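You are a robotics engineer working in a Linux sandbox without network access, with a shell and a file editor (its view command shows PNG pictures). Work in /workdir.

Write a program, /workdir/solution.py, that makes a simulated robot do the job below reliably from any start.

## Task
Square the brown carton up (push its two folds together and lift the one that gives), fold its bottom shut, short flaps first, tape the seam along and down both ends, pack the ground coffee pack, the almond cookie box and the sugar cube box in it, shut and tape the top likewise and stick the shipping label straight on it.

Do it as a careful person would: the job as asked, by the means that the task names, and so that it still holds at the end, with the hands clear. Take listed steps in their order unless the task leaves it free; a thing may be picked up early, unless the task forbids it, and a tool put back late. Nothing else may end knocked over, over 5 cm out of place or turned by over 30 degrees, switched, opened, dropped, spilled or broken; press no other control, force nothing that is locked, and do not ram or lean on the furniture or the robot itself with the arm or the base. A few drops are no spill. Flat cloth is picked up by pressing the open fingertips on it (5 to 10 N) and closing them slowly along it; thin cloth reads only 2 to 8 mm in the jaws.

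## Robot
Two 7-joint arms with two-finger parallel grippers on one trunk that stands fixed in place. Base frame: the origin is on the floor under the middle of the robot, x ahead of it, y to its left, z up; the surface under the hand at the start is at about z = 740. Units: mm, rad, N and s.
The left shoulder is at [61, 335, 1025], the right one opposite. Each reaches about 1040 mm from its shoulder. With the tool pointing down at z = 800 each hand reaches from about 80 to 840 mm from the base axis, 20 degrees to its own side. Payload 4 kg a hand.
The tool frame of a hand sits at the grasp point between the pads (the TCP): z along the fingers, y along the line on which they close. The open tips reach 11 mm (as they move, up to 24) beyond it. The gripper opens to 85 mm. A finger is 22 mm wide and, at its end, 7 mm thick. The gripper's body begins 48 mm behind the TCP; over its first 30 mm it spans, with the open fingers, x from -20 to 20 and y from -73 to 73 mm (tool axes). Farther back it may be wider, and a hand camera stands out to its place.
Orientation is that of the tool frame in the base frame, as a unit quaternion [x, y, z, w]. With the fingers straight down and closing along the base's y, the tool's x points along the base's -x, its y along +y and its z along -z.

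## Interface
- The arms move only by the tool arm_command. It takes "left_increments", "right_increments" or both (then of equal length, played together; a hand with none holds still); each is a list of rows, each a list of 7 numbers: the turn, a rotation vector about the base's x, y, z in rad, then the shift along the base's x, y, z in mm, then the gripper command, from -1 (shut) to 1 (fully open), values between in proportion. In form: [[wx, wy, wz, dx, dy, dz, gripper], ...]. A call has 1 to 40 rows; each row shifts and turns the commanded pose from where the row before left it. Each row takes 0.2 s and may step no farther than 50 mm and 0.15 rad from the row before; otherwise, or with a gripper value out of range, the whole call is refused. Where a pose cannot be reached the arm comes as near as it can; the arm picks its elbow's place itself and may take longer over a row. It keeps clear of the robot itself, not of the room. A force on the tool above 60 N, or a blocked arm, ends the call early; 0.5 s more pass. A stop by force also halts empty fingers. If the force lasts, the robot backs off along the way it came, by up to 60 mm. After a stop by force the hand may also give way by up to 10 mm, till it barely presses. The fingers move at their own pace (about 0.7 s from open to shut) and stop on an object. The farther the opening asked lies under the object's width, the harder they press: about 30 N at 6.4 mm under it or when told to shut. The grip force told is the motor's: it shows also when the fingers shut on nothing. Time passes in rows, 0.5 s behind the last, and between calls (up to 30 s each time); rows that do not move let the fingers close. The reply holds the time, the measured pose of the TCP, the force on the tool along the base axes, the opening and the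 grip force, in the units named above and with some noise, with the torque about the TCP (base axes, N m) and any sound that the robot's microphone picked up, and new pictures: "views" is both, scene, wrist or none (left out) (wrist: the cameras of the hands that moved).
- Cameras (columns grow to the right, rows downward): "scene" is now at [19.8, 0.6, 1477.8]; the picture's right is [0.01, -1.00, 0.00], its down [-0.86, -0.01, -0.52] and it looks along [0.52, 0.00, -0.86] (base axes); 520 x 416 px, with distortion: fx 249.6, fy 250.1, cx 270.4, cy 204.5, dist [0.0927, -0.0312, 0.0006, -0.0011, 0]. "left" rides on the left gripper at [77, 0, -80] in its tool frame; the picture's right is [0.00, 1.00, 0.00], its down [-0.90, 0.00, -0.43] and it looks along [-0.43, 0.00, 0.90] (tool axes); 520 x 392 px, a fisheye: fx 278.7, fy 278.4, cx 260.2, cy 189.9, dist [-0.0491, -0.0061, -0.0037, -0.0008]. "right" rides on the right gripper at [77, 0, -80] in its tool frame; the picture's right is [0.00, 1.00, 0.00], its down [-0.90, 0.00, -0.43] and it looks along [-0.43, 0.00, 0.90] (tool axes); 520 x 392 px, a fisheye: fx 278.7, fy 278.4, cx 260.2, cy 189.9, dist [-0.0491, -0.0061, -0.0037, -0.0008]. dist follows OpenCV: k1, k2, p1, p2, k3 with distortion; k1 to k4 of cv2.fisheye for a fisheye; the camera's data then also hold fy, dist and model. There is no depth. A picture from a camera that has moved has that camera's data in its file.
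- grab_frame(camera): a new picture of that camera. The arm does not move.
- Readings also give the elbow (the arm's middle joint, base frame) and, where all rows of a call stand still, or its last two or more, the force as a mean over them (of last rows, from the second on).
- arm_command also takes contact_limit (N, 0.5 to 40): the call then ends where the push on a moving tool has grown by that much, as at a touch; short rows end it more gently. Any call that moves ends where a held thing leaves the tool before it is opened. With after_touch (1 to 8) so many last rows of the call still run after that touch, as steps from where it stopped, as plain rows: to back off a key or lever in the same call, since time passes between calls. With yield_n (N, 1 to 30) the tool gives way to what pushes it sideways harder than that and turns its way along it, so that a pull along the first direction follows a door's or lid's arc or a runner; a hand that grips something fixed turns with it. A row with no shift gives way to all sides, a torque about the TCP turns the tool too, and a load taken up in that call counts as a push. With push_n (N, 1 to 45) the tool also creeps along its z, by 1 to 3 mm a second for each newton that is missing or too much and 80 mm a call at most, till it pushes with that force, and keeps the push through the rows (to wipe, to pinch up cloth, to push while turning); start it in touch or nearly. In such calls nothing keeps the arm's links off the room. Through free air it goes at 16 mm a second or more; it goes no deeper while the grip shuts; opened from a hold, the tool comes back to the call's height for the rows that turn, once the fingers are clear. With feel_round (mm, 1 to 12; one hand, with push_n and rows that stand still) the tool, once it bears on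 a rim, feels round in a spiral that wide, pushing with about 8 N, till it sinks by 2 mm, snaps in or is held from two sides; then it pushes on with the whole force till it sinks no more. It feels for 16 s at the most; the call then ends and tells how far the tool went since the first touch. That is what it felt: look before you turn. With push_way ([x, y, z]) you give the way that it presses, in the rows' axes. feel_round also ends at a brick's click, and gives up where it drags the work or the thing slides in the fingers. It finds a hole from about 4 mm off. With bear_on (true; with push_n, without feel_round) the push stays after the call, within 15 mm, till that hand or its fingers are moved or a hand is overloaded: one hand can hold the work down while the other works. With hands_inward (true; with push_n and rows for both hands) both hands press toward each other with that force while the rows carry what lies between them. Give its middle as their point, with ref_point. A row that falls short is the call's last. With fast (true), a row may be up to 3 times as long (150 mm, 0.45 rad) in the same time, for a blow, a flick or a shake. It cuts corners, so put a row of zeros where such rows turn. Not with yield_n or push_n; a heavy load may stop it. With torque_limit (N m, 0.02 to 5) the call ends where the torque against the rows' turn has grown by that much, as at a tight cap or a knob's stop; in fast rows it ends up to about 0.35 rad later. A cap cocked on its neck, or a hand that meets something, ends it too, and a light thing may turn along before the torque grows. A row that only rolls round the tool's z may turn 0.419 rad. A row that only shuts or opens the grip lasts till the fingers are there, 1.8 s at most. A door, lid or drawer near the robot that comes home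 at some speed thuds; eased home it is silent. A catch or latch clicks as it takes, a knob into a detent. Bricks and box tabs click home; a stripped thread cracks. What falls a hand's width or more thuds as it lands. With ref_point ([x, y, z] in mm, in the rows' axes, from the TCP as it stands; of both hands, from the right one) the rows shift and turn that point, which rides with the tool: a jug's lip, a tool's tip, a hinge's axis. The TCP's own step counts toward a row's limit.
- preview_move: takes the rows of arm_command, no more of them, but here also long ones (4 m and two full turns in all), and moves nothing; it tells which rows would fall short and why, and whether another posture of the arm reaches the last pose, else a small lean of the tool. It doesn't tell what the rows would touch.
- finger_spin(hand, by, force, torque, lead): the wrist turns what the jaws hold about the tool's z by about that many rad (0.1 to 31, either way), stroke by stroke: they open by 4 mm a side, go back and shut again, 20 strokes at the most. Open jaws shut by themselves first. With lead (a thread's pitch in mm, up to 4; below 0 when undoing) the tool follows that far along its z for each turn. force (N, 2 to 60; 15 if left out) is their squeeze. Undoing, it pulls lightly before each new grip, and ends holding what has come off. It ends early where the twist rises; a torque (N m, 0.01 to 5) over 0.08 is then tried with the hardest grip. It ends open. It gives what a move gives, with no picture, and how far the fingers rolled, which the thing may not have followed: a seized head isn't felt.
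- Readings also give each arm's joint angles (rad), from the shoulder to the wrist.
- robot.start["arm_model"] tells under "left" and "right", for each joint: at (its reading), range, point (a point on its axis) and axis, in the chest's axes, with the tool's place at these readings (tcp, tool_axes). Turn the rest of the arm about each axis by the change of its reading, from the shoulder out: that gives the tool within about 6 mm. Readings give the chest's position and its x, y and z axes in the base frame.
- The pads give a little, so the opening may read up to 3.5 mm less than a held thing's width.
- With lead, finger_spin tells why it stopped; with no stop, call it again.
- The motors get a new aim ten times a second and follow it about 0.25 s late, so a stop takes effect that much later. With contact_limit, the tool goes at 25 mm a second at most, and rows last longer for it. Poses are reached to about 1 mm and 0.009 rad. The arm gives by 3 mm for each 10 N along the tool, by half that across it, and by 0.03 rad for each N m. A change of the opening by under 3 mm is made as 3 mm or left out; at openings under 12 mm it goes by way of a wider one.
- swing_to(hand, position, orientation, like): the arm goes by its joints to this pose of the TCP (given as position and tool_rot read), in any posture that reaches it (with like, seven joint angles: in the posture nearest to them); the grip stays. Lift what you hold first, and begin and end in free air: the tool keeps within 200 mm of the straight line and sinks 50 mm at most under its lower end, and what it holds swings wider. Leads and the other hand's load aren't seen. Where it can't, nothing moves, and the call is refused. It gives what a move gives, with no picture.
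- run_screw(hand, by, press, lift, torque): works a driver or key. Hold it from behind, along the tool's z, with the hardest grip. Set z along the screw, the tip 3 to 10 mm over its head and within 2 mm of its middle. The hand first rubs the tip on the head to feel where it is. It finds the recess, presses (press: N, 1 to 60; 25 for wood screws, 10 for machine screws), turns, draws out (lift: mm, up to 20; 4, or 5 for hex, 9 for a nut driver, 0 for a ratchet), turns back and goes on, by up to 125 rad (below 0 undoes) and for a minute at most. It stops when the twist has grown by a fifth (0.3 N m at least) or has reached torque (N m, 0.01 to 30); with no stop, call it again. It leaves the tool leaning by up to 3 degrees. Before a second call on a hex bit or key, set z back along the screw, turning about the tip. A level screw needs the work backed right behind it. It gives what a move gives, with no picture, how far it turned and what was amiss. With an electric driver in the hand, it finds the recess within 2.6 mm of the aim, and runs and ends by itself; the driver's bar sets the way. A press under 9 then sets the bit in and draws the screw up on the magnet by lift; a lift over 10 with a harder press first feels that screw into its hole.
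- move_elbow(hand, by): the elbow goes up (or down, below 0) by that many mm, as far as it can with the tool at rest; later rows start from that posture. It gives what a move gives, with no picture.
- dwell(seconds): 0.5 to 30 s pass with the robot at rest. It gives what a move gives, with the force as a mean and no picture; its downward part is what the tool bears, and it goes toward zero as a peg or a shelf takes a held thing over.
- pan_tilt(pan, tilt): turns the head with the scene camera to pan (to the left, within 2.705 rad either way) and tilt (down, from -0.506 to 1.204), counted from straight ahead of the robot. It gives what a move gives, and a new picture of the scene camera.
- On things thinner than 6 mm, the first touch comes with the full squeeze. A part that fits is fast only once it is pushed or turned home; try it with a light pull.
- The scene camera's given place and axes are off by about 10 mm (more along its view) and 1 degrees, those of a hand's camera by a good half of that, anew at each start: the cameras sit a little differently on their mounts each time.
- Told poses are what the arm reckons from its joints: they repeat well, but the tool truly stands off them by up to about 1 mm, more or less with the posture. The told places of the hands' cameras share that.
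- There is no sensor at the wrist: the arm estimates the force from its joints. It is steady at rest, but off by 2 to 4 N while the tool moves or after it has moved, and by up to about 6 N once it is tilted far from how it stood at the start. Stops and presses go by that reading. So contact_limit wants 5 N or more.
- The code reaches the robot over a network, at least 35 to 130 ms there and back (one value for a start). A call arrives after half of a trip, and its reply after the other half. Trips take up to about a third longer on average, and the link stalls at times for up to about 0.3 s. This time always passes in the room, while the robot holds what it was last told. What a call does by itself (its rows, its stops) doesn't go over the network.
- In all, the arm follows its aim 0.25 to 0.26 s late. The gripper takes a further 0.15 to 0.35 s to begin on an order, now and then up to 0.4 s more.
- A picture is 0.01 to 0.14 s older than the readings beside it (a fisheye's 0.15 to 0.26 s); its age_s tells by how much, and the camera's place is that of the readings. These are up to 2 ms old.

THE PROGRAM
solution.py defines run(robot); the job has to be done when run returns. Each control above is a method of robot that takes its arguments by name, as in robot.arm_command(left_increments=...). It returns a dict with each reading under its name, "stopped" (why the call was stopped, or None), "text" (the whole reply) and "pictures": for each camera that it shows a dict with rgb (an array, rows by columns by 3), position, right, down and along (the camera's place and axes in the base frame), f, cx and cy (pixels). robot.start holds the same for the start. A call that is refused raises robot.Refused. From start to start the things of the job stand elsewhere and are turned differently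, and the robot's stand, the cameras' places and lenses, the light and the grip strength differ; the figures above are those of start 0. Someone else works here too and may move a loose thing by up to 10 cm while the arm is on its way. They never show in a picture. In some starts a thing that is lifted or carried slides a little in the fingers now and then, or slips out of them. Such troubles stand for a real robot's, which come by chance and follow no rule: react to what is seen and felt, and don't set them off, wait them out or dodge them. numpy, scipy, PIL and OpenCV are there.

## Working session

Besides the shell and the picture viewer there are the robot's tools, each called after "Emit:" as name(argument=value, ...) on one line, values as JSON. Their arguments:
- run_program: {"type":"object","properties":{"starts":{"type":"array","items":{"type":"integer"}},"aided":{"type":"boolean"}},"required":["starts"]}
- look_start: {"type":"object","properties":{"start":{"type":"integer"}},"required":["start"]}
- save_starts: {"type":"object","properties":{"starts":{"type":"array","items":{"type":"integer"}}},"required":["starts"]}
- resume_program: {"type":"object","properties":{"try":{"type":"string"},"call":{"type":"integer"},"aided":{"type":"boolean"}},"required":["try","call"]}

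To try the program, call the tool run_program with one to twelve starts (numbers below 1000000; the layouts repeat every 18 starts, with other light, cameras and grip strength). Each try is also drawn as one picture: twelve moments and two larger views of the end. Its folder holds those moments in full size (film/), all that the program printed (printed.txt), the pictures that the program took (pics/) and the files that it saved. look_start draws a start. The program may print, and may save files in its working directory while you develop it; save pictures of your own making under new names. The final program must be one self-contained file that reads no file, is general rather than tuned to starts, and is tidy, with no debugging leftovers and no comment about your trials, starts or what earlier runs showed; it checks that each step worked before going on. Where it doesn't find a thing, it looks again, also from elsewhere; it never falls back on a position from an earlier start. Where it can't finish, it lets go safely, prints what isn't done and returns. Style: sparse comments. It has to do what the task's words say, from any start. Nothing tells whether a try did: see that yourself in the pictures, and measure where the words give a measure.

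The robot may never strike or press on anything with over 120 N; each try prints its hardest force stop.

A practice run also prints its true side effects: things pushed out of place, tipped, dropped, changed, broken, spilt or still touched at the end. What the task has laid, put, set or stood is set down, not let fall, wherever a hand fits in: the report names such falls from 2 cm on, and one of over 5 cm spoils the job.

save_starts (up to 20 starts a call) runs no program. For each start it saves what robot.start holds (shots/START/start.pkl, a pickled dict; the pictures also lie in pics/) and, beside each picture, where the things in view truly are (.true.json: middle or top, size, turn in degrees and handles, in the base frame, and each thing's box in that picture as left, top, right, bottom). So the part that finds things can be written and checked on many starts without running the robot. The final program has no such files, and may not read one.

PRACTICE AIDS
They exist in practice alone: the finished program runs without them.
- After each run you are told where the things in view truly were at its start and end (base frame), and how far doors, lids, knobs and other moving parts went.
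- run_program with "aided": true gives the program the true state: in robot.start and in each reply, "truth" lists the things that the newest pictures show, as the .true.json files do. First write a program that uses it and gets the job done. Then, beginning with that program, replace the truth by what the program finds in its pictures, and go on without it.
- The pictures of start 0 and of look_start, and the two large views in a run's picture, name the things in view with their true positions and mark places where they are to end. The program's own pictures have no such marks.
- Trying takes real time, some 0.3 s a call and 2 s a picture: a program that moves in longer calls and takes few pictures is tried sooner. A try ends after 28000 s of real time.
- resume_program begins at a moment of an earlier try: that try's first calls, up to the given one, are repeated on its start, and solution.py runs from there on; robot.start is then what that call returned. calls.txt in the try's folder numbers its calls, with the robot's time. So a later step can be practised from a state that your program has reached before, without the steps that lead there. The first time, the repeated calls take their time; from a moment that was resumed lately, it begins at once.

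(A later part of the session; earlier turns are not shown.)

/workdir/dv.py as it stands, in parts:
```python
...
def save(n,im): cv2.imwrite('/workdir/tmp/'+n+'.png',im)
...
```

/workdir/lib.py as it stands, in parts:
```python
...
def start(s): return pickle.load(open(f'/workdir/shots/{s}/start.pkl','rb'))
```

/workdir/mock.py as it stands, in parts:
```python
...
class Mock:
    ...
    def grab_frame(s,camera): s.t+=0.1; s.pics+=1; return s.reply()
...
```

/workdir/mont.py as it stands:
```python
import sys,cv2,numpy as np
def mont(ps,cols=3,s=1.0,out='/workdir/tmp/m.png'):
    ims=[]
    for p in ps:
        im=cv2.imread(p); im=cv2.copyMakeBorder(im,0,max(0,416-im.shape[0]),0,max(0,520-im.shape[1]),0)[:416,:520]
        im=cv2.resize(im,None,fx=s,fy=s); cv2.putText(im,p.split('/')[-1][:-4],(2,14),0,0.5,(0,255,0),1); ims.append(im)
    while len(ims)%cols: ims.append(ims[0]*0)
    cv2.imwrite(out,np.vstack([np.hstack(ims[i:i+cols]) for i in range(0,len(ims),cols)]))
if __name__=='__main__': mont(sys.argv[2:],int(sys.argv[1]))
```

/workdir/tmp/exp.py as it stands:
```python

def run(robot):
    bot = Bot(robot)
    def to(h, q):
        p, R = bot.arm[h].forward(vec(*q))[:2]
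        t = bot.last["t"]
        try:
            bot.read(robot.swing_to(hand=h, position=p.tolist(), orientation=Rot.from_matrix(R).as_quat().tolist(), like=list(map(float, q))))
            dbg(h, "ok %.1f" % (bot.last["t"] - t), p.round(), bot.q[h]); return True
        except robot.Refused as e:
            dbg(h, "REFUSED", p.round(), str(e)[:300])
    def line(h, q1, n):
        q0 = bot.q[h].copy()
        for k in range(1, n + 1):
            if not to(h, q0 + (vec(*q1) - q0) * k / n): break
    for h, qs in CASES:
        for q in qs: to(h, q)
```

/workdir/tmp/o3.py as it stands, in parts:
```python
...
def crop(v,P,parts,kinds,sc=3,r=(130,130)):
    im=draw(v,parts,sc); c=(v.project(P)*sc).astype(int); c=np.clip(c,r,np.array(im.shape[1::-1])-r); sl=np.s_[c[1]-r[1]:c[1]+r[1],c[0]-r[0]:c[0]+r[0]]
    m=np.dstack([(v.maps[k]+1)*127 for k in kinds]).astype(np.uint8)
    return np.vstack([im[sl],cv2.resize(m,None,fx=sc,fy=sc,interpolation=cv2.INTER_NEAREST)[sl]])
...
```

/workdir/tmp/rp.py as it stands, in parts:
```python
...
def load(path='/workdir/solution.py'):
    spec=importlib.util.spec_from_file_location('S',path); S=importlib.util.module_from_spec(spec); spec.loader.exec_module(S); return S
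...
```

```bash
cd /workdir; ls runs/062_start323/ runs/062_start323/film; cat runs/062_start323/printed.txt | tail -5; ls runs/062_start323/pics | tail -32 | tr '\n' ' '; tail -45 runs/062_start323/calls.txt | cut -c1-170
```

```text
runs/062_start323/:
calls.txt
film
film.png
pics
printed.txt
solution.py

runs/062_start323/film:
00_0s.png
01_40s.png
02_72s.png
03_117s.png
04_151s.png
05_214s.png
06_266s.png
07_367s.png
08_458s.png
09_538s.png
10_543s.png
11_582s.png
The taping was broken off: the held thing slipped out.
Stopped: the tape gun isn't to be found. Not done: taping the top, labelling.
288_scene.json 288_scene.png 289_scene.json 289_scene.png 290_scene.json 290_scene.png 291_scene.json 291_scene.png 293_left.json 293_left.png 295_left.json 295_left.png 297_left.json 297_left.png 299_left.json 299_left.png 301_left.json 301_left.png 303_left.json 303_left.png 306_right.json 306_right.png 308_right.json 308_right.png 310_right.json 310_right.png 313_right.json 313_right.png 315_right.json 315_right.png 317_right.json 317_right.png 234 517.7 s arm_command
235 519.7 s arm_command
236 519.8 s grab_frame
237 524.0 s arm_command
238 524.1 s grab_frame
239 530.0 s arm_command
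240 532.8 s arm_command
241 532.8 s grab_frame
242 534.6 s arm_command
243 535.8 s pan_tilt
244 535.9 s grab_frame
245 538.2 s pan_tilt
246 538.2 s grab_frame
247 540.8 s pan_tilt
248 540.9 s grab_frame
249 543.1 s pan_tilt
250 543.2 s grab_frame
251 546.4 s arm_command
252 546.5 s grab_frame
253 548.8 s arm_command
254 548.9 s grab_frame
255 551.2 s arm_command
256 551.3 s grab_frame
257 554.4 s arm_command
258 554.5 s grab_frame
259 556.8 s arm_command
260 556.9 s grab_frame
261 559.2 s arm_command
262 559.3 s grab_frame
263 562.8 s arm_command
264 565.1 s arm_command
265 565.2 s grab_frame
266 567.5 s arm_command
267 567.7 s grab_frame
268 570.0 s arm_command
269 570.1 s grab_frame
270 573.2 s arm_command
271 573.3 s grab_frame
272 575.6 s arm_command
273 575.6 s grab_frame
274 578.0 s arm_command
275 578.0 s grab_frame
276 579.3 s arm_command
277 580.0 s arm_command
278 582.2 s arm_command
```

```bash
cd /workdir; cat src/60_plan.py src/10_arm.py; sed -n 398,412p src/70_job.py
```

```text
def first_easy(arms, ranked, paths, enough=0.2, tries=14):
    """The first of the ranked (cost, place) whose paths the arms manage well, else the best of them."""
    top, choice = -9.0, None
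    for _, place in ranked[:tries]:
        ease = 9.0
        for h, path in paths(place):
            ease = min(ease, arms[h].best(path)[0], (STRETCH - max(norm(wrist(h, pose)) for pose in path)) / 100)
            if ease <= top:
                break
        dbg("   try %.0f %.0f %.0f cost %.0f ease %.2f" % (*place.c[:2], place.yaw, _, ease))
        if ease > top:
            top, choice = ease, place
        if ease > enough:
            break
    if choice is None:
        raise Trouble("there is no room to work in")
    return choice


def spaced(ranked):
    """The ranked places without those that lie close to a better one."""
    out = []
    for cost, place in sorted(ranked, key=lambda r: r[0]):
        if all(norm(place.c - p.c) + 4 * abs(place.yaw - p.yaw) > 28 for _, p in out):
            out.append((cost, place))
        if len(out) == 60:
            break
    return out


def squaring_place(arms, places):
    """Where the flat carton has to lie so that both hands fit at its folds."""
    flat = places["flat carton"]
    room, depth = Room({k: v for k, v in places.items() if k != "flat carton"}), ground(places)
    zero = Place(0, 0, 0)
    poses = [lifter_pose(zero, 0, 207), blocker_pose(zero, 17, 7), *opening_paths(zero)["right"][6:20:3]]
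    hands = zero.local(np.vstack([hand_points(p) for p in poses]))
    hands = hands[hands[:, 2] < 90]
    rim, walls = np.vstack([outline(-100, 241, -121, 121, 5), filled(-60, 200, -80, 80, 5, 45)]), block(-60, 200, -45, 45, 0, 0)
    centre = flat.at(70, 0)
    options = [flat] + [Place(centre[0] + dx, centre[1] + dy, yaw).moved(-70, 0)
                        for dx in range(-240, 181, 20) for dy in range(-90, 91, 10) for yaw in range(-120, -59, 6)]
    ranked = []
    for group in (options[i:i + 200] for i in range(0, len(options), 200)):
        fingers, edges = (room.gap(np.array([o.put(points) for o in group])) for points in (hands, rim))
        inside = depth(np.array([o.put(walls) for o in group])).min(-1)
        for o, f, e, d in zip(group, fingers, edges, inside):
            cost = 4 * max(0, 14 - f) + 20 * max(0, 4 - f) + 3 * max(0, -d) + 0.05 * abs(wrap(o.yaw + 88))**1.7 + 0.3 * max(0, 380 - o.at(70, 0)[0])
            cost += 0.8 * max(0, norm((o.at(140 - SHOVE, 0) - (61, 335, TABLE))) - 700)
            if o is not flat:
                cost += 15 + 5 * max(0, 10 - e) + 0.08 * norm(o.at(70, 0) - centre) + 0.1 * abs(wrap(o.yaw - flat.yaw))
            ranked.append((cost, o))
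    least = min(4, room.gap(flat.put(rim))) - 6
    ranked = spaced((cost + 6 * max(0, least - room.gap(np.vstack([slide_place(flat, o, k).put(rim) for k in np.linspace(0, 1, 9)]))), o)
                    for cost, o in sorted(ranked, key=lambda r: r[0])[:250])

    def paths(o):
        tube = o.moved(170 - SHOVE, 0, 90)
        yield "left", opening_paths(o)["left"][::8]
        yield "right", opening_paths(o)["right"][2::8] + [bending_pose(o, 100, 30), bending_pose(o, 129)]
        for h in HANDS:
            yield h, [clamp_pose(h, tube, z, 90, gap, *STAND_HOLD) for z, gap in ((200, 45), (104, 45), (104, -6), (210, -6))]
    return first_easy(arms, ranked, paths)


def slide_place(flat, goal, k):
    return flat.moved(70, 0).toward(goal.moved(70, 0), k).moved(-70, 0)


def working_place(arms, places, depth, rim):
    """Where the carton has to stand: clear of the things, its seam in the direction that suits the arm with the gun, and so far
    away that the gun's handle passes the shoulder."""
    room, zero = Room(places), Place(0, 0, 0)
    poses = [clamp_pose(h, zero, z, roll, gap, *hold) for h in HANDS for gap in (0, 30)
             for z, roll, hold in ((121, 180, STAND_HOLD), (121, 180, FLIP_HOLD), (55, 0, FLIP_HOLD))]
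    hands = zero.local(np.vstack([hand_points(p) for p in poses]))
    hands = hands[hands[:, 2] < 110]
    gun = np.vstack([drum(112, 0, 32, rim - 60, rim - 30, 8), drum(150, 0, 32, rim - 60, rim - 30, 8), drum(200, 0, 30, rim + 20, rim + 90, 8)])
    body = filled(-104, 104, -74, 74, 5)
    ranked = []
    for x, y in itertools.product(range(420, 611, 10), range(-330, -89, 10)):
        yaw = math.degrees(math.atan2(y + 345, x - 60)) - (x - 495) * 0.065
        o = Place(x, y, yaw)
        near = min(room.gap(o.put(hands)), room.gap(o.put(gun)))
        cost = 2 * max(0, 45 - room.gap(o.put(body))) + 3 * max(0, 15 - near) + 20 * max(0, 3 - min(near, room.gap(o.put(body)) - 8))
        cost += 0.3 * max(0, 110 - room.gap(o.put(body))) * (rim == RIM_UP)
        cost += 4 * max(0, 85 - depth(o.c)) + 0.15 * math.hypot(x - 485, y + 205) + 0.5 * max(0, math.hypot(x - 61, y - 335) - 715)
        handle = norm((o.at(-343, 0) - SHOULDER["right"])[:2])
        cost += 3 * max(0, 100 - handle) + 30 * max(0, 88 - handle)
        ranked.append((cost, o))

    def paths(o):
        for droop in (0, 36):
            yield "right", Gun(GUN_GRIP - X * droop * 0.4, droop).course(o, rim + 4, FAR_LEAN)
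        yield "left", [*long_flaps(o, rim)["left"].approach(SPLAY if rim == RIM_UP else 30), span_pose(o, rim)]
    return first_easy(arms, spaced(ranked), paths, 0.15)


def labelling_place(arms, places, box):
    """Where the carton has to stand so that the left hand can hold the label level over it."""
    room = Room(places)
    ranked = [(0, box)]
    for dx, dy, yaw in itertools.product((0, 25, 50, 75), (0, -25, -50, -75), (5, 15, 25)):
        o = Place(box.c[0] + dx, box.c[1] + dy, yaw)
        hands = np.vstack([hand_points(clamp_pose(h, o, 55, 0, gap, *FLIP_HOLD)) for h in HANDS for gap in (0, 30)])
        if room.gap(hands) > 8 and room.gap(o.put(filled(-104, 104, -74, 74, 5))) > 20:
            ranked.append((math.hypot(o.c[0] - 480, o.c[1] + 210) + abs(yaw - 15), o))
    return first_easy(arms, spaced(ranked), lambda o: [("left", label_path(places["label"], o))], 0.12)


def grasping(arms, room, place, size, then=()):
    """The hand, and the thing's place turned to suit it, for taking one of the goods and lifting it; None if it lies badly."""
    if room.gap(place.put(np.vstack([footprint(size, z) for z in (72, 110, 150, 175)]))) < 8:
        return None
    options = []
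    for h, turned in itertools.product(HANDS, (place, place.moved(0, 0, 180))):
        path = [grasp_pose(turned, size, z) for z in (200, 130, 65, 0)]
        away = [norm(wrist(h, pose)) for pose in (path[0], *then)]
        if away[0] < 728 and room.gap(np.vstack([hand_points(p) for p in path])) > 6:
            options.append((5 * max(max(away), 690) + abs(roll_of(h, path[0][1]) + 50 * SIDE[h]) + 100 * (h == "right"), h, turned, path))
    return next(((h, turned) for _, h, turned, path in sorted(options, key=lambda o: o[0]) if arms[h].best(path)[0] > 0.08), None)


def dragging(arms, room, depth, place, size):
    """The hand, its axes and the shift with which one of the goods can be dragged to where it can be taken, or None."""
    body = footprint(size)
    least = min(8, room.gap(place.put(body)) - 1)
    leans = [0 * X] + [way * slope for slope in (0.45, 0.8) for way in (X, -X, Y, -Y)]
    for length, heading in itertools.product((30, 50, 70, 90, 115, 150), (180, 150, 210, 120, 240, 90, 270, 60, 300, 30, 330, 0)):
        d = vec(cosd(heading), sind(heading), 0) * length
        goal = Place(*(place.c + d)[:2], place.yaw)
        if depth(goal.c) < min(depth(place.c), 10) or min(room.gap(place.put(body) + d * k) for k in (0.25, 0.5, 0.75, 1)) < least:
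            continue
        if not grasping(arms, room, goal, size) or not grasping(arms, room, Place(*(goal.c - unit(d) * 12)[:2], place.yaw), size):
            continue
        options = []
        for h, roll, lean in itertools.product(HANDS, (0, -45, 45, -90, 90), leans):
            R = within_reach(h, place.at(0, 0, 130), tool(-Z + lean, rolled(h, roll)[:, 0]))
            path = [drag_pose(R, p, size, z) for p, z in ((place, 180), (place, 110), (place, 55), (place, 0), (goal, 0), (goal, 110), (goal, 180))]
            gap = min(room.gap(np.vstack([hand_points(p) for p in path])), 20)
            if gap > 5:
                options.append((norm(place.c - SHOULDER[h]) / 10 + 35 * norm(lean) + abs(roll) / 10 - 2 * gap, h, R, path))
        for _, h, R, path in sorted(options, key=lambda o: o[0])[:24]:
            if arms[h].best(path)[0] > 0.08:
                return h, R, d
    return None


def spare_place(arms, h, room, depth, cloth, size):
    """A free place on the bare table where that hand can set one of the goods down, well away from the carton."""
    ranked, around = [], footprint(np.add(size, 40))
    for x, y, yaw in itertools.product(range(340, 661, 20), range(-40, 301, 20), (0, 35 * -SIDE[h], 70 * -SIDE[h])):
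        o = Place(x, y, yaw)
        if depth(o.c) > -110 and depth(o.c - Y * 150) > 0:
            cost = 3 * max(0, 45 - room.gap(o.put(footprint(size)))) + 600 * cloth(o.put(around)) + max(0, -depth(o.c))
            ranked.append((cost + 0.4 * max(0, 100 - y) + 0.1 * abs(x - 480), o))
    for _, o in spaced(ranked):
        path = [grasp_pose(o, size, z) for z in (200, 130, 65, 0)]
        if room.gap(np.vstack([hand_points(p) for p in path])) > 10 and arms[h].best(path)[0] > 0.08 and grasping(arms, room, o, size):
            return o
    raise Trouble("there is no room to set the goods aside")


class Arm:
    """Kinematics of one arm, in the base frame."""

    def __init__(self, start, hand):
        m = start["arm_model"][hand]
        axes, chest = np.array(start["chest axes"], float).T, vec(*start["chest position"])
        self.side = SIDE[hand]
        self.at, self.range = vec(*m["at"]), np.array(m["range"])
        self.point = np.array(m["point"]) @ axes.T + chest
        self.axis = np.array([unit(axes @ a) for a in m["axis"]])
        self.tcp = axes @ m["tcp"] + chest
        self.R = Rot.from_matrix(axes @ np.array(m["tool_axes"]).T).as_matrix()
        self.K = np.array([np.cross(np.eye(3), a) for a in self.axis])
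        self.KK = self.K @ self.K

    def forward(self, q):
        d = (q - self.at)[:, None, None]
        turns = np.eye(3) + np.sin(d) * self.K + (1 - np.cos(d)) * self.KK
        R, t, points, axes = np.eye(3), np.zeros(3), np.zeros((7, 3)), np.zeros((7, 3))
        for i in range(7):
            points[i], axes[i] = R @ self.point[i] + t, R @ self.axis[i]
            R = R @ turns[i]
            t = points[i] - R @ self.point[i]
        return R @ self.tcp + t, R @ self.R, points, axes

    def inverse(self, p, R, q, rounds=40, fixed=None):
        q = np.array(q, float)
        for _ in range(rounds):
            tcp, Rq, points, axes = self.forward(q)
            e = np.concatenate([(p - tcp) / 300, cv2.Rodrigues(R @ Rq.T)[0][:, 0]])
            if e @ e < 2e-5:
                return q, True
            arm = (tcp - points) / 300
            J = np.hstack([axes[:, [1, 2, 0]] * arm[:, [2, 0, 1]] - axes[:, [2, 0, 1]] * arm[:, [1, 2, 0]], axes]).T
            if fixed is not None:
                J[:, fixed] = 0
            dq = J.T @ np.linalg.solve(J @ J.T + 1e-3 * np.eye(6), e)
            q = np.clip(q + dq * min(1, 0.4 / max(np.abs(dq).max(), 1e-9)), self.range[:, 0], self.range[:, 1])
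        return q, False

    def ease(self, q):
        """How far a posture is from the joints' ends, a straight wrist or shoulder, the table and the other arm."""
        tcp, _, (*_, elbow, _, _, _), _ = self.forward(q)
        room = np.minimum(q - self.range[:, 0], self.range[:, 1] - q) * [1, 1, 1, 3, 1, 2, 1]
        return min(room.min(), 0.25 + 0.6 * abs(q[5]), 0.04 + 0.55 * max(q[1], 0), (elbow[2] - 900) / 250,
                   (self.side * elbow[1] - min(110, self.side * tcp[1] + 140)) / 200)

    def follow(self, q, poses, floor=-1.0):
        """The least ease along a path that starts in posture q."""
        p, R = self.forward(q)[:2]
        worst = 9.0
        for p1, R1, *_ in poses:
            a = turn_between(R, R1)
            n = int(max(norm(p1 - p) / 90, norm(a) / 0.3)) + 1
            for k in range(1, n + 1):
                q, ok = self.inverse(p + (p1 - p) * k / n, cv2.Rodrigues(a * k / n)[0] @ R, q, 8)
                worst = min(worst, self.ease(q)) if ok else -1.0
                if worst <= floor:
                    return worst
            p, R = p1, R1
        return worst

    def postures(self, p, R):
        """Postures that reach a pose, for several places of the elbow and both ways of the wrist."""
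        for q3 in (-0.6, -0.3, -0.9, 0.0, -1.2, 0.3, -1.5):
            for q5, q7 in ((0, 0), (0, 2), (0, -2), (-1.8, 0), (1.8, 0), (-1.8, 2), (-1.8, -2)):
                q, ok = self.inverse(p, R, [-0.1, 0.7, q3, 1.7, q5, 1.1, q7], 25, fixed=2)
                if ok:
                    other = q * [1, 1, 1, 1, 1, -1, 1]
                    other[[4, 6]] -= math.pi * np.sign(q[[4, 6]])
                    yield from (q, other)
                    break

    def best(self, poses, near=None):
        """The ease and the first posture of the easiest way along a path, with a usual wrist and a posture like near preferred."""
        top, choice = -1.0, None
        for q in self.postures(*poses[0][:2]):
            share = (0.3 if q[5] < 0 else 1) * (1 if near is None else 1 - 0.06 * np.abs(q - near).max())
            ease = min(self.follow(q, poses, top / share if top > 0 else top), 0.5)
            score = ease * share if ease > 0 else ease
            if score > top:
                top, choice = score, q
        return top, choice
        return self.box.local(self.gun.roller(self.bot.p["right"], self.bot.R["right"])) - (marks[-1][0], 0, marks[-1][1])

    def lay(self, *marks, step):
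        """Rolls through the marks; tells whether tape was heard to come off the roll."""
        since = len(self.bot.heard)
        self.roll(*marks, step=step, settle=2)
        return "rip" in self.bot.heard[since:]

    def bear(self, along, z, lean, least, most):
        """Moves the roller against an end wall till the arm gives by least and the tape is heard to stick, or by most; gives its mark and offset."""
        out, shut, since = math.copysign(1, along), self.bot.width["right"], len(self.bot.heard)
        for _ in range(16):
            off = self.roll((along, z, lean), step=4, settle=2)
            if out * off[0] > (least if "rip" in self.bot.heard[since:] else most) or self.bot.width["right"] > shut + 1.5:
                return along, off
```

```bash
cd /workdir; ls runs/062_start323/pics | grep png | tail -26 | head -12| tr '\n' ' '; P=runs/062_start323/pics; python3 mont.py 3 $P/277_right.png $P/279_right.png $P/282_right.png $P/285_scene.png $P/287_scene.png runs/062_start323/film/11_582s.png
```

```text
263_right.png 269_left.png 272_right.png 277_right.png 279_right.png 282_right.png 284_scene.png 285_scene.png 286_scene.png 287_scene.png 288_scene.png 289_scene.png 
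```

View /workdir/tmp/m.png

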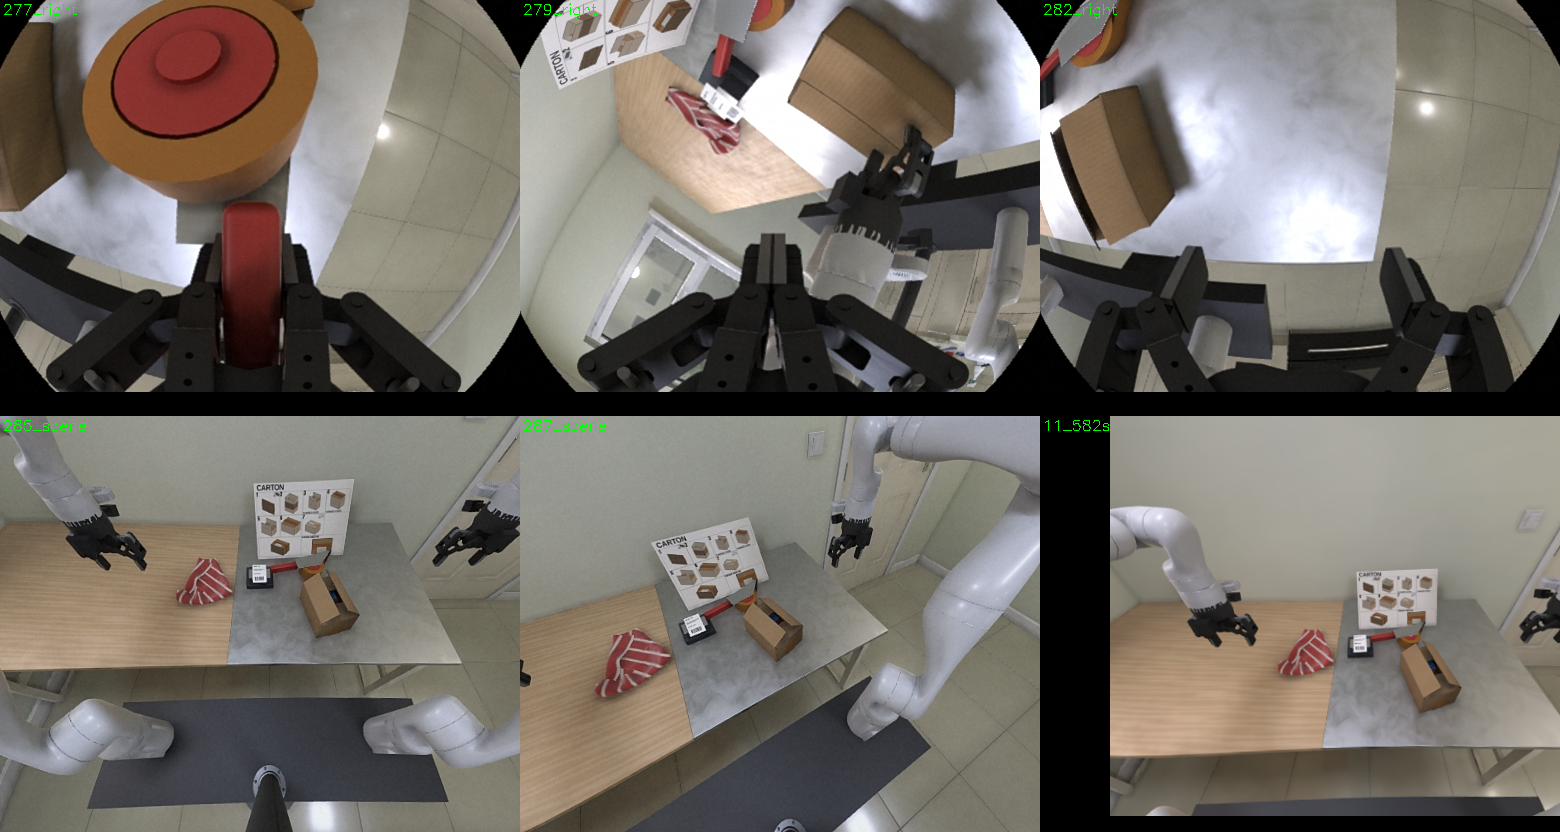

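```bash
cd /workdir; P=runs/062_start323/pics; python3 - <<'E'
from PIL import Image
P='/workdir/runs/062_start323/pics/'
import os
ims=[]
for n,box in (('285_scene',(220,90,380,210)),('287_scene',(140,120,300,240)),('279_right',(140,0,340,150)),('282_right',(0,0,200,150))):
    ims.append(Image.open(P+n+'.png').convert('RGB').crop(box).resize((640,480),Image.LANCZOS))
m=Image.new('RGB',(1280,960))
for i,im in enumerate(ims): m.paste(im,((i%2)*640,(i//2)*480))
m.save('/workdir/tmp/m.png')
E
python3 mont.py 4 $P/29[3579]_left.png $P/30[13]_left.png $P/30[68]_right.png $P/31[0357]_right.png; mv tmp/m.png tmp/m2.png; python3 - <<'E'
from PIL import Image
P='/workdir/runs/062_start323/pics/'
ims=[]
for n,box in (('285_scene',(220,90,380,210)),('287_scene',(140,120,300,240)),('279_right',(140,0,340,150)),('282_right',(0,0,200,150))):
    ims.append(Image.open(P+n+'.png').convert('RGB').crop(box).resize((640,480),Image.LANCZOS))
m=Image.new('RGB',(1280,960))
for i,im in enumerate(ims): m.paste(im,((i%2)*640,(i//2)*480))
m.save('/workdir/tmp/m.png')
E
```

```text
(no output)
```

View /workdir/tmp/m2.png

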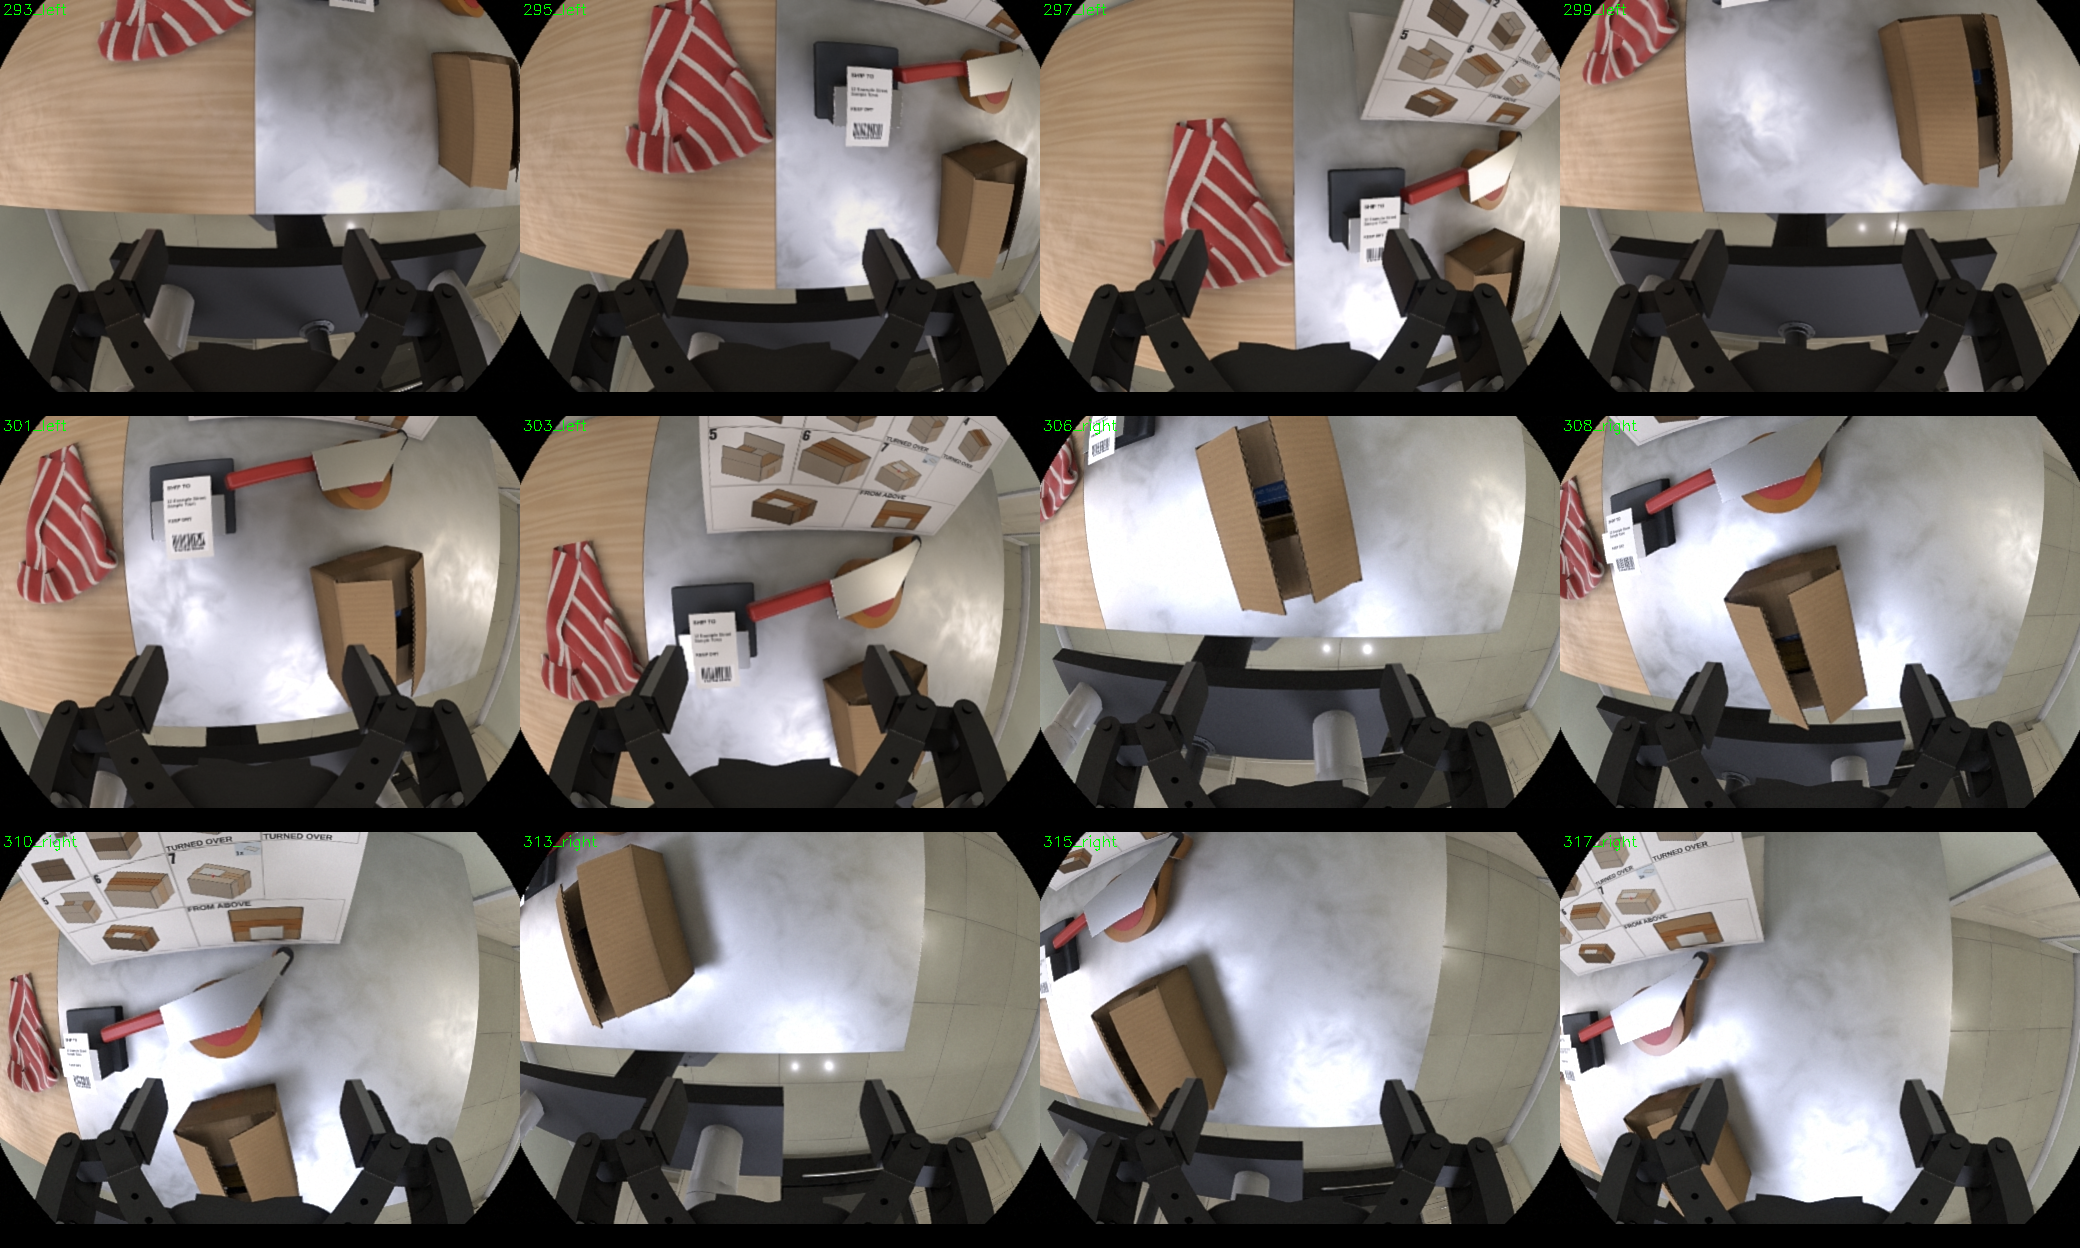

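```bash
cd /workdir; cat exp.py; cat tmp/rp.py; cat tmp/e2.py | head -60
```

```text
"""exp.py FILE : solution.py = dev build + FILE (which defines run)"""
import sys,subprocess
subprocess.run(['python3','/workdir/mk.py','out=/workdir/tmp/base.py']+sys.argv[2:])
open('/workdir/solution.py','w').write(open('/workdir/tmp/base.py').read()+'\n\nwhole = run\n'+open(sys.argv[1]).read())
import sys,json,glob,cv2,numpy as np,importlib.util
def load(path='/workdir/solution.py'):
    spec=importlib.util.spec_from_file_location('S',path); S=importlib.util.module_from_spec(spec); spec.loader.exec_module(S); return S
def pic(p):
    d=json.load(open(p[:-4]+'.json')); d['rgb']=cv2.imread(p)[...,::-1].copy(); return d
def calib(S,run,h):
    ps=sorted(glob.glob(f'/workdir/runs/{run}/pics/*_{h}.png'))[:5]
    vs=[S.View(pic(p)) for p in ps]
    if h=='scene': return np.zeros(6),S.colour_cast(vs[1:2])
    return S.mount_error(vs),S.colour_cast(vs)
REACH, STEP = (63, 43), 16
def run(robot):
    bot = Bot(robot)
    bot.grip = {"left": 60, "right": 85}
    def T(tag):
        r = robot.grab_frame(camera='scene'); T = {t["name"].replace("brown carton ", ""): t for t in r['truth']}
        g = lambda n: T.get(n, {}).get('now')
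        print(tag, T['brown carton']['centre'], T['brown carton']['tilt'], 'fb', g('front bottom flap'), 'bb', g('back bottom flap'), 'ft', g('front top flap'), 'bt', g('back top flap'), [np.round(bot.force[h]) for h in HANDS])
        return T
    box = true_box(T('0'))
    box = box.moved(0, 0, 180 * round((17 - box.yaw) / 180))
    rim, splay = RIM_DOWN, 30
    long = long_flaps(box, rim)
    for f in long.values(): f.reaches = REACH
    def fold(h):
        return [long[h].pose(a) for a in range(-splay, 91, 15)] + [long[h].pose(90, -3 - 5 * (h == "left"))]
    bot.go("left", *long["left"].approach(splay)[-1:])
    bot.go("left", *fold("left"), step=STEP, settle=1); T('long 1')
    bot.go("right", holding_pose(box, rim, 115), *long["right"].approach(splay))
    bot.go("right", *fold("right"), step=STEP, settle=6); T('long 2')
    bot.play({h: [f.pose(60), shifted(f.pose(45), Z * 40)] for h, f in long.items()}); T('off')
```

```bash
cd /workdir; cat src/05_dbg.py | cut -c1-200; python3 - <<'E'
import json,glob
import numpy as np
for s in list(range(18)):
    for f in sorted(glob.glob('/workdir/shots/%d/pics/*scene.true.json'%s)):
        d=json.load(open(f))
        things=d if isinstance(d,list) else d.get('things',d)
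        for t in things:
            if 'gun' in t['name']:
                print(s,{k:v for k,v in t.items() if k not in('name','box')} if s==0 else (t.get('middle'),t.get('turn')))
E
```

```text
import json, pickle, base64, sys, os, time, traceback
LOG, SEEN = open("log.txt", "w"), open("seen.jsonl", "w")
MOCK = [float(os.environ["MOCK_DROOP"])] if "MOCK_DROOP" in os.environ else None
RESUME, UNTIL, PEEK = None, 99, True
INSPECT = False
KNOWN, START = None, [-1]
np.set_printoptions(precision=2, suppress=True)


def dbg(*a):
    print(*a, file=LOG, flush=True)


class Counter:
    def __init__(self, robot):
        self.robot, self.start, self.Refused, self.calls = robot, robot.start, robot.Refused, 0

    def __getattr__(self, name):
        def call(**k):
            self.calls += 1
            COUNT[0] = self.calls
            return getattr(self.robot, name)(**k)
        return call


COUNT, JOB = [0], [None]


def dbg_robot(robot):
    pic = robot.start["pictures"]["scene"]
    START[0] = KNOWN["F"].get("%.2f%.2f" % (pic["cx"], pic["f"]), -1)
    return Counter(robot)


def dbg_where():
    f = sys._getframe()
    while f and not (isinstance(f.f_locals.get("self"), Job) and f.f_code.co_name not in ("<lambda>", "park", "overlook", "roll", "lay")):
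        f = f.f_back
    return "%s:%d" % (f.f_code.co_name, f.f_lineno) if f else ""


def dbg_call(b):
    r = b.last
    s = "#%d %s t=%.0f" % (COUNT[0], dbg_where(), r["t"])
    for h in HANDS:
        s += " |%s %s F%s w%.0f" % (h[0], ",".join("%.0f" % x for x in b.p[h]), ",".join("%.0f" % x for x in b.force[h]), b.width[h])
    if r.get("heard"):
        s += " heard=%s" % r["heard"]
    if r.get("stopped"):
        s += " STOP " + r["stopped"][11:].replace("the force on the tool changed by as much as was asked; the commanded pose now lies on the row's line, as far along as the tool got", "touch")
    dbg(s)
    dbg("        q", " | ".join(",".join("%.2f" % x for x in b.q[h]) + " e" + ",".join("%.0f" % x for x in r[h + "_elbow"]) + " g%.0f" % r[h + "_grip_force"] for h in HANDS))
    for line in r["text"].split("\n"):
        if "out of reach" in line:
            dbg("   SHORT", line.replace("out of reach, approached as far as the arm can", "")[:200])


TRUTH = {}


def dbg_tag():
    f, names = sys._getframe(1), []
    while f:
        if isinstance(f.f_locals.get("self"), (Job, Eyes)) and f.f_code.co_name not in ("grab", "view", "see", "<lambda>", "<listcomp>", "<genexpr>"):
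            names.append(f.f_code.co_name + (" " + f.f_locals["name"] if not names and isinstance(f.f_locals.get("name"), str) else ""))
        f = f.f_back
    return "<".join(names[:3])


def dbg_truth(r, tag, cam, bot=None):
    T = {t["name"].replace("brown carton ", ""): t for t in r.get("truth", [])}
    TRUTH.update({n: (COUNT[0], t) for n, t in T.items()})
    if not MOCK:
        job = JOB[0]
        extra = {"opening": bot.width.get(cam), "box": job and job.box and [*job.box.c[:2], job.box.yaw]} if bot else {}
        print(json.dumps({"call": COUNT[0], "tag": tag, "cam": cam, "truth": T, **extra}), file=SEEN, flush=True)
    return T


def dbg_recent(bot, name):
    def recent():
        return {n: t for n, (c, t) in TRUTH.items() if c >= COUNT[0] - 2}
    if name not in recent() and TRUTH and PEEK:
        dbg_truth(bot.robot.grab_frame(camera="scene"), "peek truth", "scene")
    return recent()


def dbg_found(bot, name, place, q, *more):
    T = true_place(name, {n: t for n, (c, t) in TRUTH.items() if c >= COUNT[0] - 2 or name in ("leaflet", "flat carton")})
    dbg("   found", name, place and "%.0f %.0f %.1f" % (*place.c[:2], place.yaw), "q %.2f" % q, *("%.1f" % m for m in more),
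        T and place and "ERR %.1f %.1f %.1f" % (*T.local(place.c)[:2], wrap(place.yaw - T.yaw, 180)) or "")


def dbg_carton(bot, guess, x, q):
    T = dbg_recent(bot, "brown carton")
    box, p = true_box(T, len(x) == 4 and T.get("brown carton", {}).get("tilt", 0) > 45 and T["brown carton"]["tilt"] < 135), Place(*x[:3])
    dbg("   carton q %.2f moved %.1f %.1f %.1f" % (q, *guess.local(p.c)[:2], p.yaw - guess.yaw), np.round(x[3:]), box and "ERR %.1f %.1f %.1f" % (*box.local(p.c)[:2], wrap(p.yaw - box.yaw, 90)) or "")
    if T:
        dbg_line(T, "seen")


def dbg_held(bot, h, name, x, q):
    t = dbg_recent(bot, name).get(name)
    p, R, _ = grasp_pose(Place(0, 0, 0), GOODS[name])
    dbg("   held", name, "q %.2f" % q, np.round(x, 1), "TRUE %s tilt %s" % (np.round(R @ (bot.R[h].T @ (vec(*t["centre"]) - bot.p[h])) + p - Z * (TABLE + GOODS[name][2] / 2), 1), t["tilt"]) if t else 


def dbg_gun(bot, gun, q):
    t, s = dbg_recent(bot, "red tape gun").get("red tape gun"), ""
    if t:
        R, p = bot.R["right"], bot.p["right"]
        c, h = R.T @ (vec(*t["centre"]) - p), R.T @ (vec(*t["handles"][0]) - p)
        droop = math.degrees(math.atan2((c - h)[2], (c - h)[0]))
        s = "TRUE %.1f %s" % (droop, np.round(-Gun(droop=droop).R @ c, 1))
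    dbg("   gun droop %.1f q %.2f" % (gun.droop, q), np.round(gun.p, 1), s)


def dbg_line(T, tag):
    c = T.get("brown carton")
    s = "   T %s " % tag + ("c=%s yaw=%s tilt=%s " % (",".join("%.0f" % x for x in c["centre"]), c["yaw"], c["tilt"]) if c else "")
    s += " ".join("%s=%.0f" % ("".join(w[0] for w in n.split()[:2]), t["now"]) for n, t in sorted(T.items()) if "now" in t)
    if c and tag.startswith(("stow", "open", "label", "shut")):
        box = true_box(T)
        for n, t in T.items():
            if (n in GOODS or n == "shipping label") and norm(box.local(t["centre"])[:2]) < 130:
                s += " %s@%s,%d,%d" % (n.split()[1], ",".join("%.0f" % x for x in box.local(t["centre"])), wrap(t["yaw"] - box.yaw - 90, 180), t["tilt"])
    dbg(s)


def dbg_peek(b, tag, cam="scene"):
    if PEEK and not MOCK and (TRUTH or tag == "failed"):
        T = dbg_truth(b.robot.grab_frame(camera=cam), "peek " + tag, cam)
        if T:
            dbg_line(T, tag)


def dbg_roller(b, gun, box, mark):
    A = b.R["right"] @ gun.R.T
    p = box.local(b.p["right"] + A @ (ROLLER - gun.p))
    dbg("   roller %.1f %.1f %.1f lean %.1f  aim %.1f %.1f  F %s" % (*p, math.degrees(math.atan2(-A[:, 0] @ box.e1, -A[2, 0])), mark[0], mark[1], np.round(b.force["right"] @ box.R, 1)))


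def dbg_inspect(job, rim):
    if MOCK or not INSPECT:
        return
    b, box = job.bot, job.box
    job.park("right")
    for R, eye in ((tool(-Z + box.e1 * 1.0, box.e1), box.at(-220, 0, rim + 200)), (tool(-Z - box.e1 * 0.1, box.e1), box.at(250, 0, rim + 130))):
        p = eye - R @ (77, 0, -80)
        try:
            b.travel({"right": [(p, R, 85)]}, settle=1)
        except Trouble:
            pass
        dbg_peek(b, "inspect", "right")


def dbg_route(b, routes, paths):
    pass


def dbg_stage(job, k, name):
    JOB[0] = job
    if RESUME:
        state = pickle.loads(base64.b64decode(RESUME))
        if k < state["k"]:
            return True
        if k == state["k"]:
            job.bot.robot.calls = COUNT[0] = state["calls"]
            job.places = {n: Place(*v) for n, v in state["places"].items()}
            job.box = state["box"] and Place(*state["box"])
            job.depth = ground({n: Place(*v) for n, v in state["first"].items()})
            job.first = state["first"]
            job.bot.aim, job.bot.grip = state["aim"], state["grip"]
            job.eyes.__dict__.update(state["eyes"])
            job.eyes.samples = {h: [0] * 9 for h in HANDS}
    flat = {n: (*p.c[:2], p.yaw) for n, p in job.places.items()}
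    if k == 1:
        job.first = flat
    state = dict(k=k, calls=COUNT[0], places=flat, box=job.box and (*job.box.c[:2], job.box.yaw), first=getattr(job, "first", None),
                 aim=job.bot.aim, grip=job.bot.grip, eyes={a: v for a, v in job.eyes.__dict__.items() if a in ("error", "cast")})
    with open("stage%d.txt" % k, "w") as f:
        f.write(base64.b64encode(pickle.dumps(state)).decode())
    dbg("== %d %s  call %d t=%.0f" % (k, name, COUNT[0], job.bot.last["t"]), job.box and "box %.0f %.0f %.1f" % (*job.box.c[:2], job.box.yaw) or "")
    return k >= UNTIL


def dbg_end(job):
    if not MOCK:
        dbg_peek(job.bot, "end")


def dbg_fail(job, trouble):
    dbg("FAILED", trouble, "|", " ".join("%s:%d" % (f.name, f.lineno) for f in traceback.extract_tb(trouble.__traceback__)))
    dbg_peek(job.bot, "failed")
    for h in HANDS:
        dbg_peek(job.bot, "failed", h)


DROPS = {}


def dbg_drop(bot, k):
    who = sys._getframe(2).f_code.co_name
    if k >= DROPS.get(who, 99):
        DROPS.pop(who)
        d = unit(bot.p["left"] - bot.p["right"])
        keep = {h: bot.pose(h) for h in HANDS}
        bot.both(lambda h: [shifted(keep[h], d * SIDE[h] * 17)], settle=3)
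        bot.both(lambda h: [keep[h]], step=6, settle=2)
        dbg_peek(bot, "dropped at %d" % k)
0 {'centre': [456.0, -470.0, 769.0], 'size': [307.0, 125.0, 58.0], 'yaw': 5.0, 'tilt': 0, 'foot_top_z': [740.0, 798.0], 'handles': [[364.0, -495.0, 769.0]]}
1 (None, None)
2 (None, None)
3 (None, None)
5 (None, None)
6 (None, None)
7 (None, None)
8 (None, None)
10 (None, None)
12 (None, None)
14 (None, None)
15 (None, None)
16 (None, None)
17 (None, None)
```

```bash
cd /workdir; python3 - <<'E'
import json,glob
for s in list(range(18)):
    got={}
    for f in sorted(glob.glob('/workdir/shots/%d/pics/*.true.json'%s)+glob.glob('/workdir/shots/%d/pics/*.true.json'%(s+18))):
        d=json.load(open(f))
        things=d if isinstance(d,list) else d.get('things',d)
        for t in things:
            got.setdefault(t['name'],t)
    print(s,*['%s %s %s'%(n.split()[-1],[int(v) for v in t['centre'][:2]],t['yaw']) for n,t in got.items() if any(k in n for k in('gun','feeder','leaflet'))])
E
cat src/45_truth.py | head -40; sed -n 225,242p runs/062_start323/calls.txt; sed -n 98,110p runs/054_start302/calls.txt; ls runs/054_start302/pics | grep png | tail -30 | head -12 | tr '\n' ' '
```

```text
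0 leaflet [785, -183] -91.0 gun [456, -470] 5.0 feeder [561, 29] -93.0
1 gun [425, -581] 6.0 feeder [612, 29] -85.0
2 leaflet [702, -136] -93.0 feeder [582, 199] -81.0 gun [378, -360] 0.0
3 feeder [597, 22] -91.0 gun [419, -553] 1.0
4 feeder [574, 138] -78.0
5 feeder [736, 75] -94.0 gun [604, -508] -4.0
6 feeder [687, 74] -123.0 gun [586, -496] 10.0
7 feeder [566, 23] -120.0 gun [418, -548] -6.0 leaflet [760, -239] -89.0
8 gun [531, -555] 3.0 feeder [736, -26] -90.0
9 feeder [785, 185] -72.0
10 feeder [694, 116] -97.0 gun [484, -420] 26.0
11 feeder [726, 92] -104.0 gun [512, -536] 5.0 leaflet [820, -265] -92.0
12 gun [511, -591] 1.0 leaflet [824, -424] -88.0 feeder [718, -61] -90.0
13 feeder [652, 134] -128.0 gun [498, -451] 13.0
14 feeder [698, 99] -93.0 gun [515, -456] 1.0
15 feeder [726, 109] -77.0 gun [514, -463] 6.0
16 feeder [655, 25] -90.0 gun [494, -568] 5.0 leaflet [839, -295] -90.0
17 gun [532, -533] 13.0 feeder [683, 37] -88.0


def true_place(name, T):
    if name == "flat carton":
        t = T.get("brown carton")
        return t and Place(*t["centre"][:2], t["yaw"])
    t = T.get({"tape gun": "red tape gun", "label": "shipping label", "leaflet": "carton leaflet"}.get(name, name))
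    if not t:
        return None
    if name == "leaflet":
        return Place(*t["centre"][:2], t["yaw"] + 90).moved(-96, 0)
    return Place(*t["centre"][:2], t["yaw"] + 90 * (name == "label"))


def true_box(T, lying=False):
    f = T.get("brown carton")
    if not f:
        return None
    yaw = wrap(f["yaw"] + 90 * lying, 180)
    walls = [t for n, t in T.items() if n.endswith("wall")]
    if lying and walls:
        yaw = wrap(math.degrees(math.atan2(*walls[0]["axis"][1::-1])), 180)
    return Place(*f["centre"][:2], yaw).moved(0, -72)


class Eyes:
    """Stand-in that takes the pictures but reads the truth."""

    def __init__(self, bot):
        self.bot = bot

    def survey(self):
        T = {**KNOWN["K"][str(START[0] % 18)], **{t["name"]: t for t in self.bot.robot.start["truth"]}}
        self.first = {n: true_place(n, T) for n in BULK if n != "open carton"}
        return dict(self.first)

    def align(self, places):
        return self.first["leaflet"]

    def find(self, name, guess, cams):
225 502.5 s arm_command
226 504.6 s arm_command
227 507.2 s arm_command
228 508.5 s arm_command
229 508.6 s grab_frame
230 511.2 s arm_command
231 511.2 s grab_frame
232 512.6 s arm_command
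233 515.1 s arm_command
234 517.7 s arm_command
235 519.7 s arm_command
236 519.8 s grab_frame
237 524.0 s arm_command
238 524.1 s grab_frame
239 530.0 s arm_command
240 532.8 s arm_command
241 532.8 s grab_frame
242 534.6 s arm_command
98 222.4 s grab_frame
99 223.9 s arm_command
100 226.5 s arm_command
101 229.2 s arm_command
102 231.7 s arm_command
103 232.4 s arm_command
104 234.9 s arm_command
105 236.7 s arm_command
106 236.7 s grab_frame
107 238.3 s arm_command
108 243.3 s arm_command
109 245.4 s arm_command
110 245.5 s grab_frame
155_left.png 158_left.png 160_left.png 163_right.png 165_right.png 167_right.png 170_right.png 172_right.png 174_right.png 176_scene.png 177_scene.png 178_scene.png 
```

```bash
cd /workdir; cat > tmp/g1.py <<'E'
def run(robot):
    print(robot.start["text"][:900])
    for cam in ("scene", "right"):
        r = robot.grab_frame(camera=cam)
        print([t for t in r.get("truth", []) if "gun" in t["name"]])
E
python3 exp.py tmp/g1.py
```

```text
2219 lines
```

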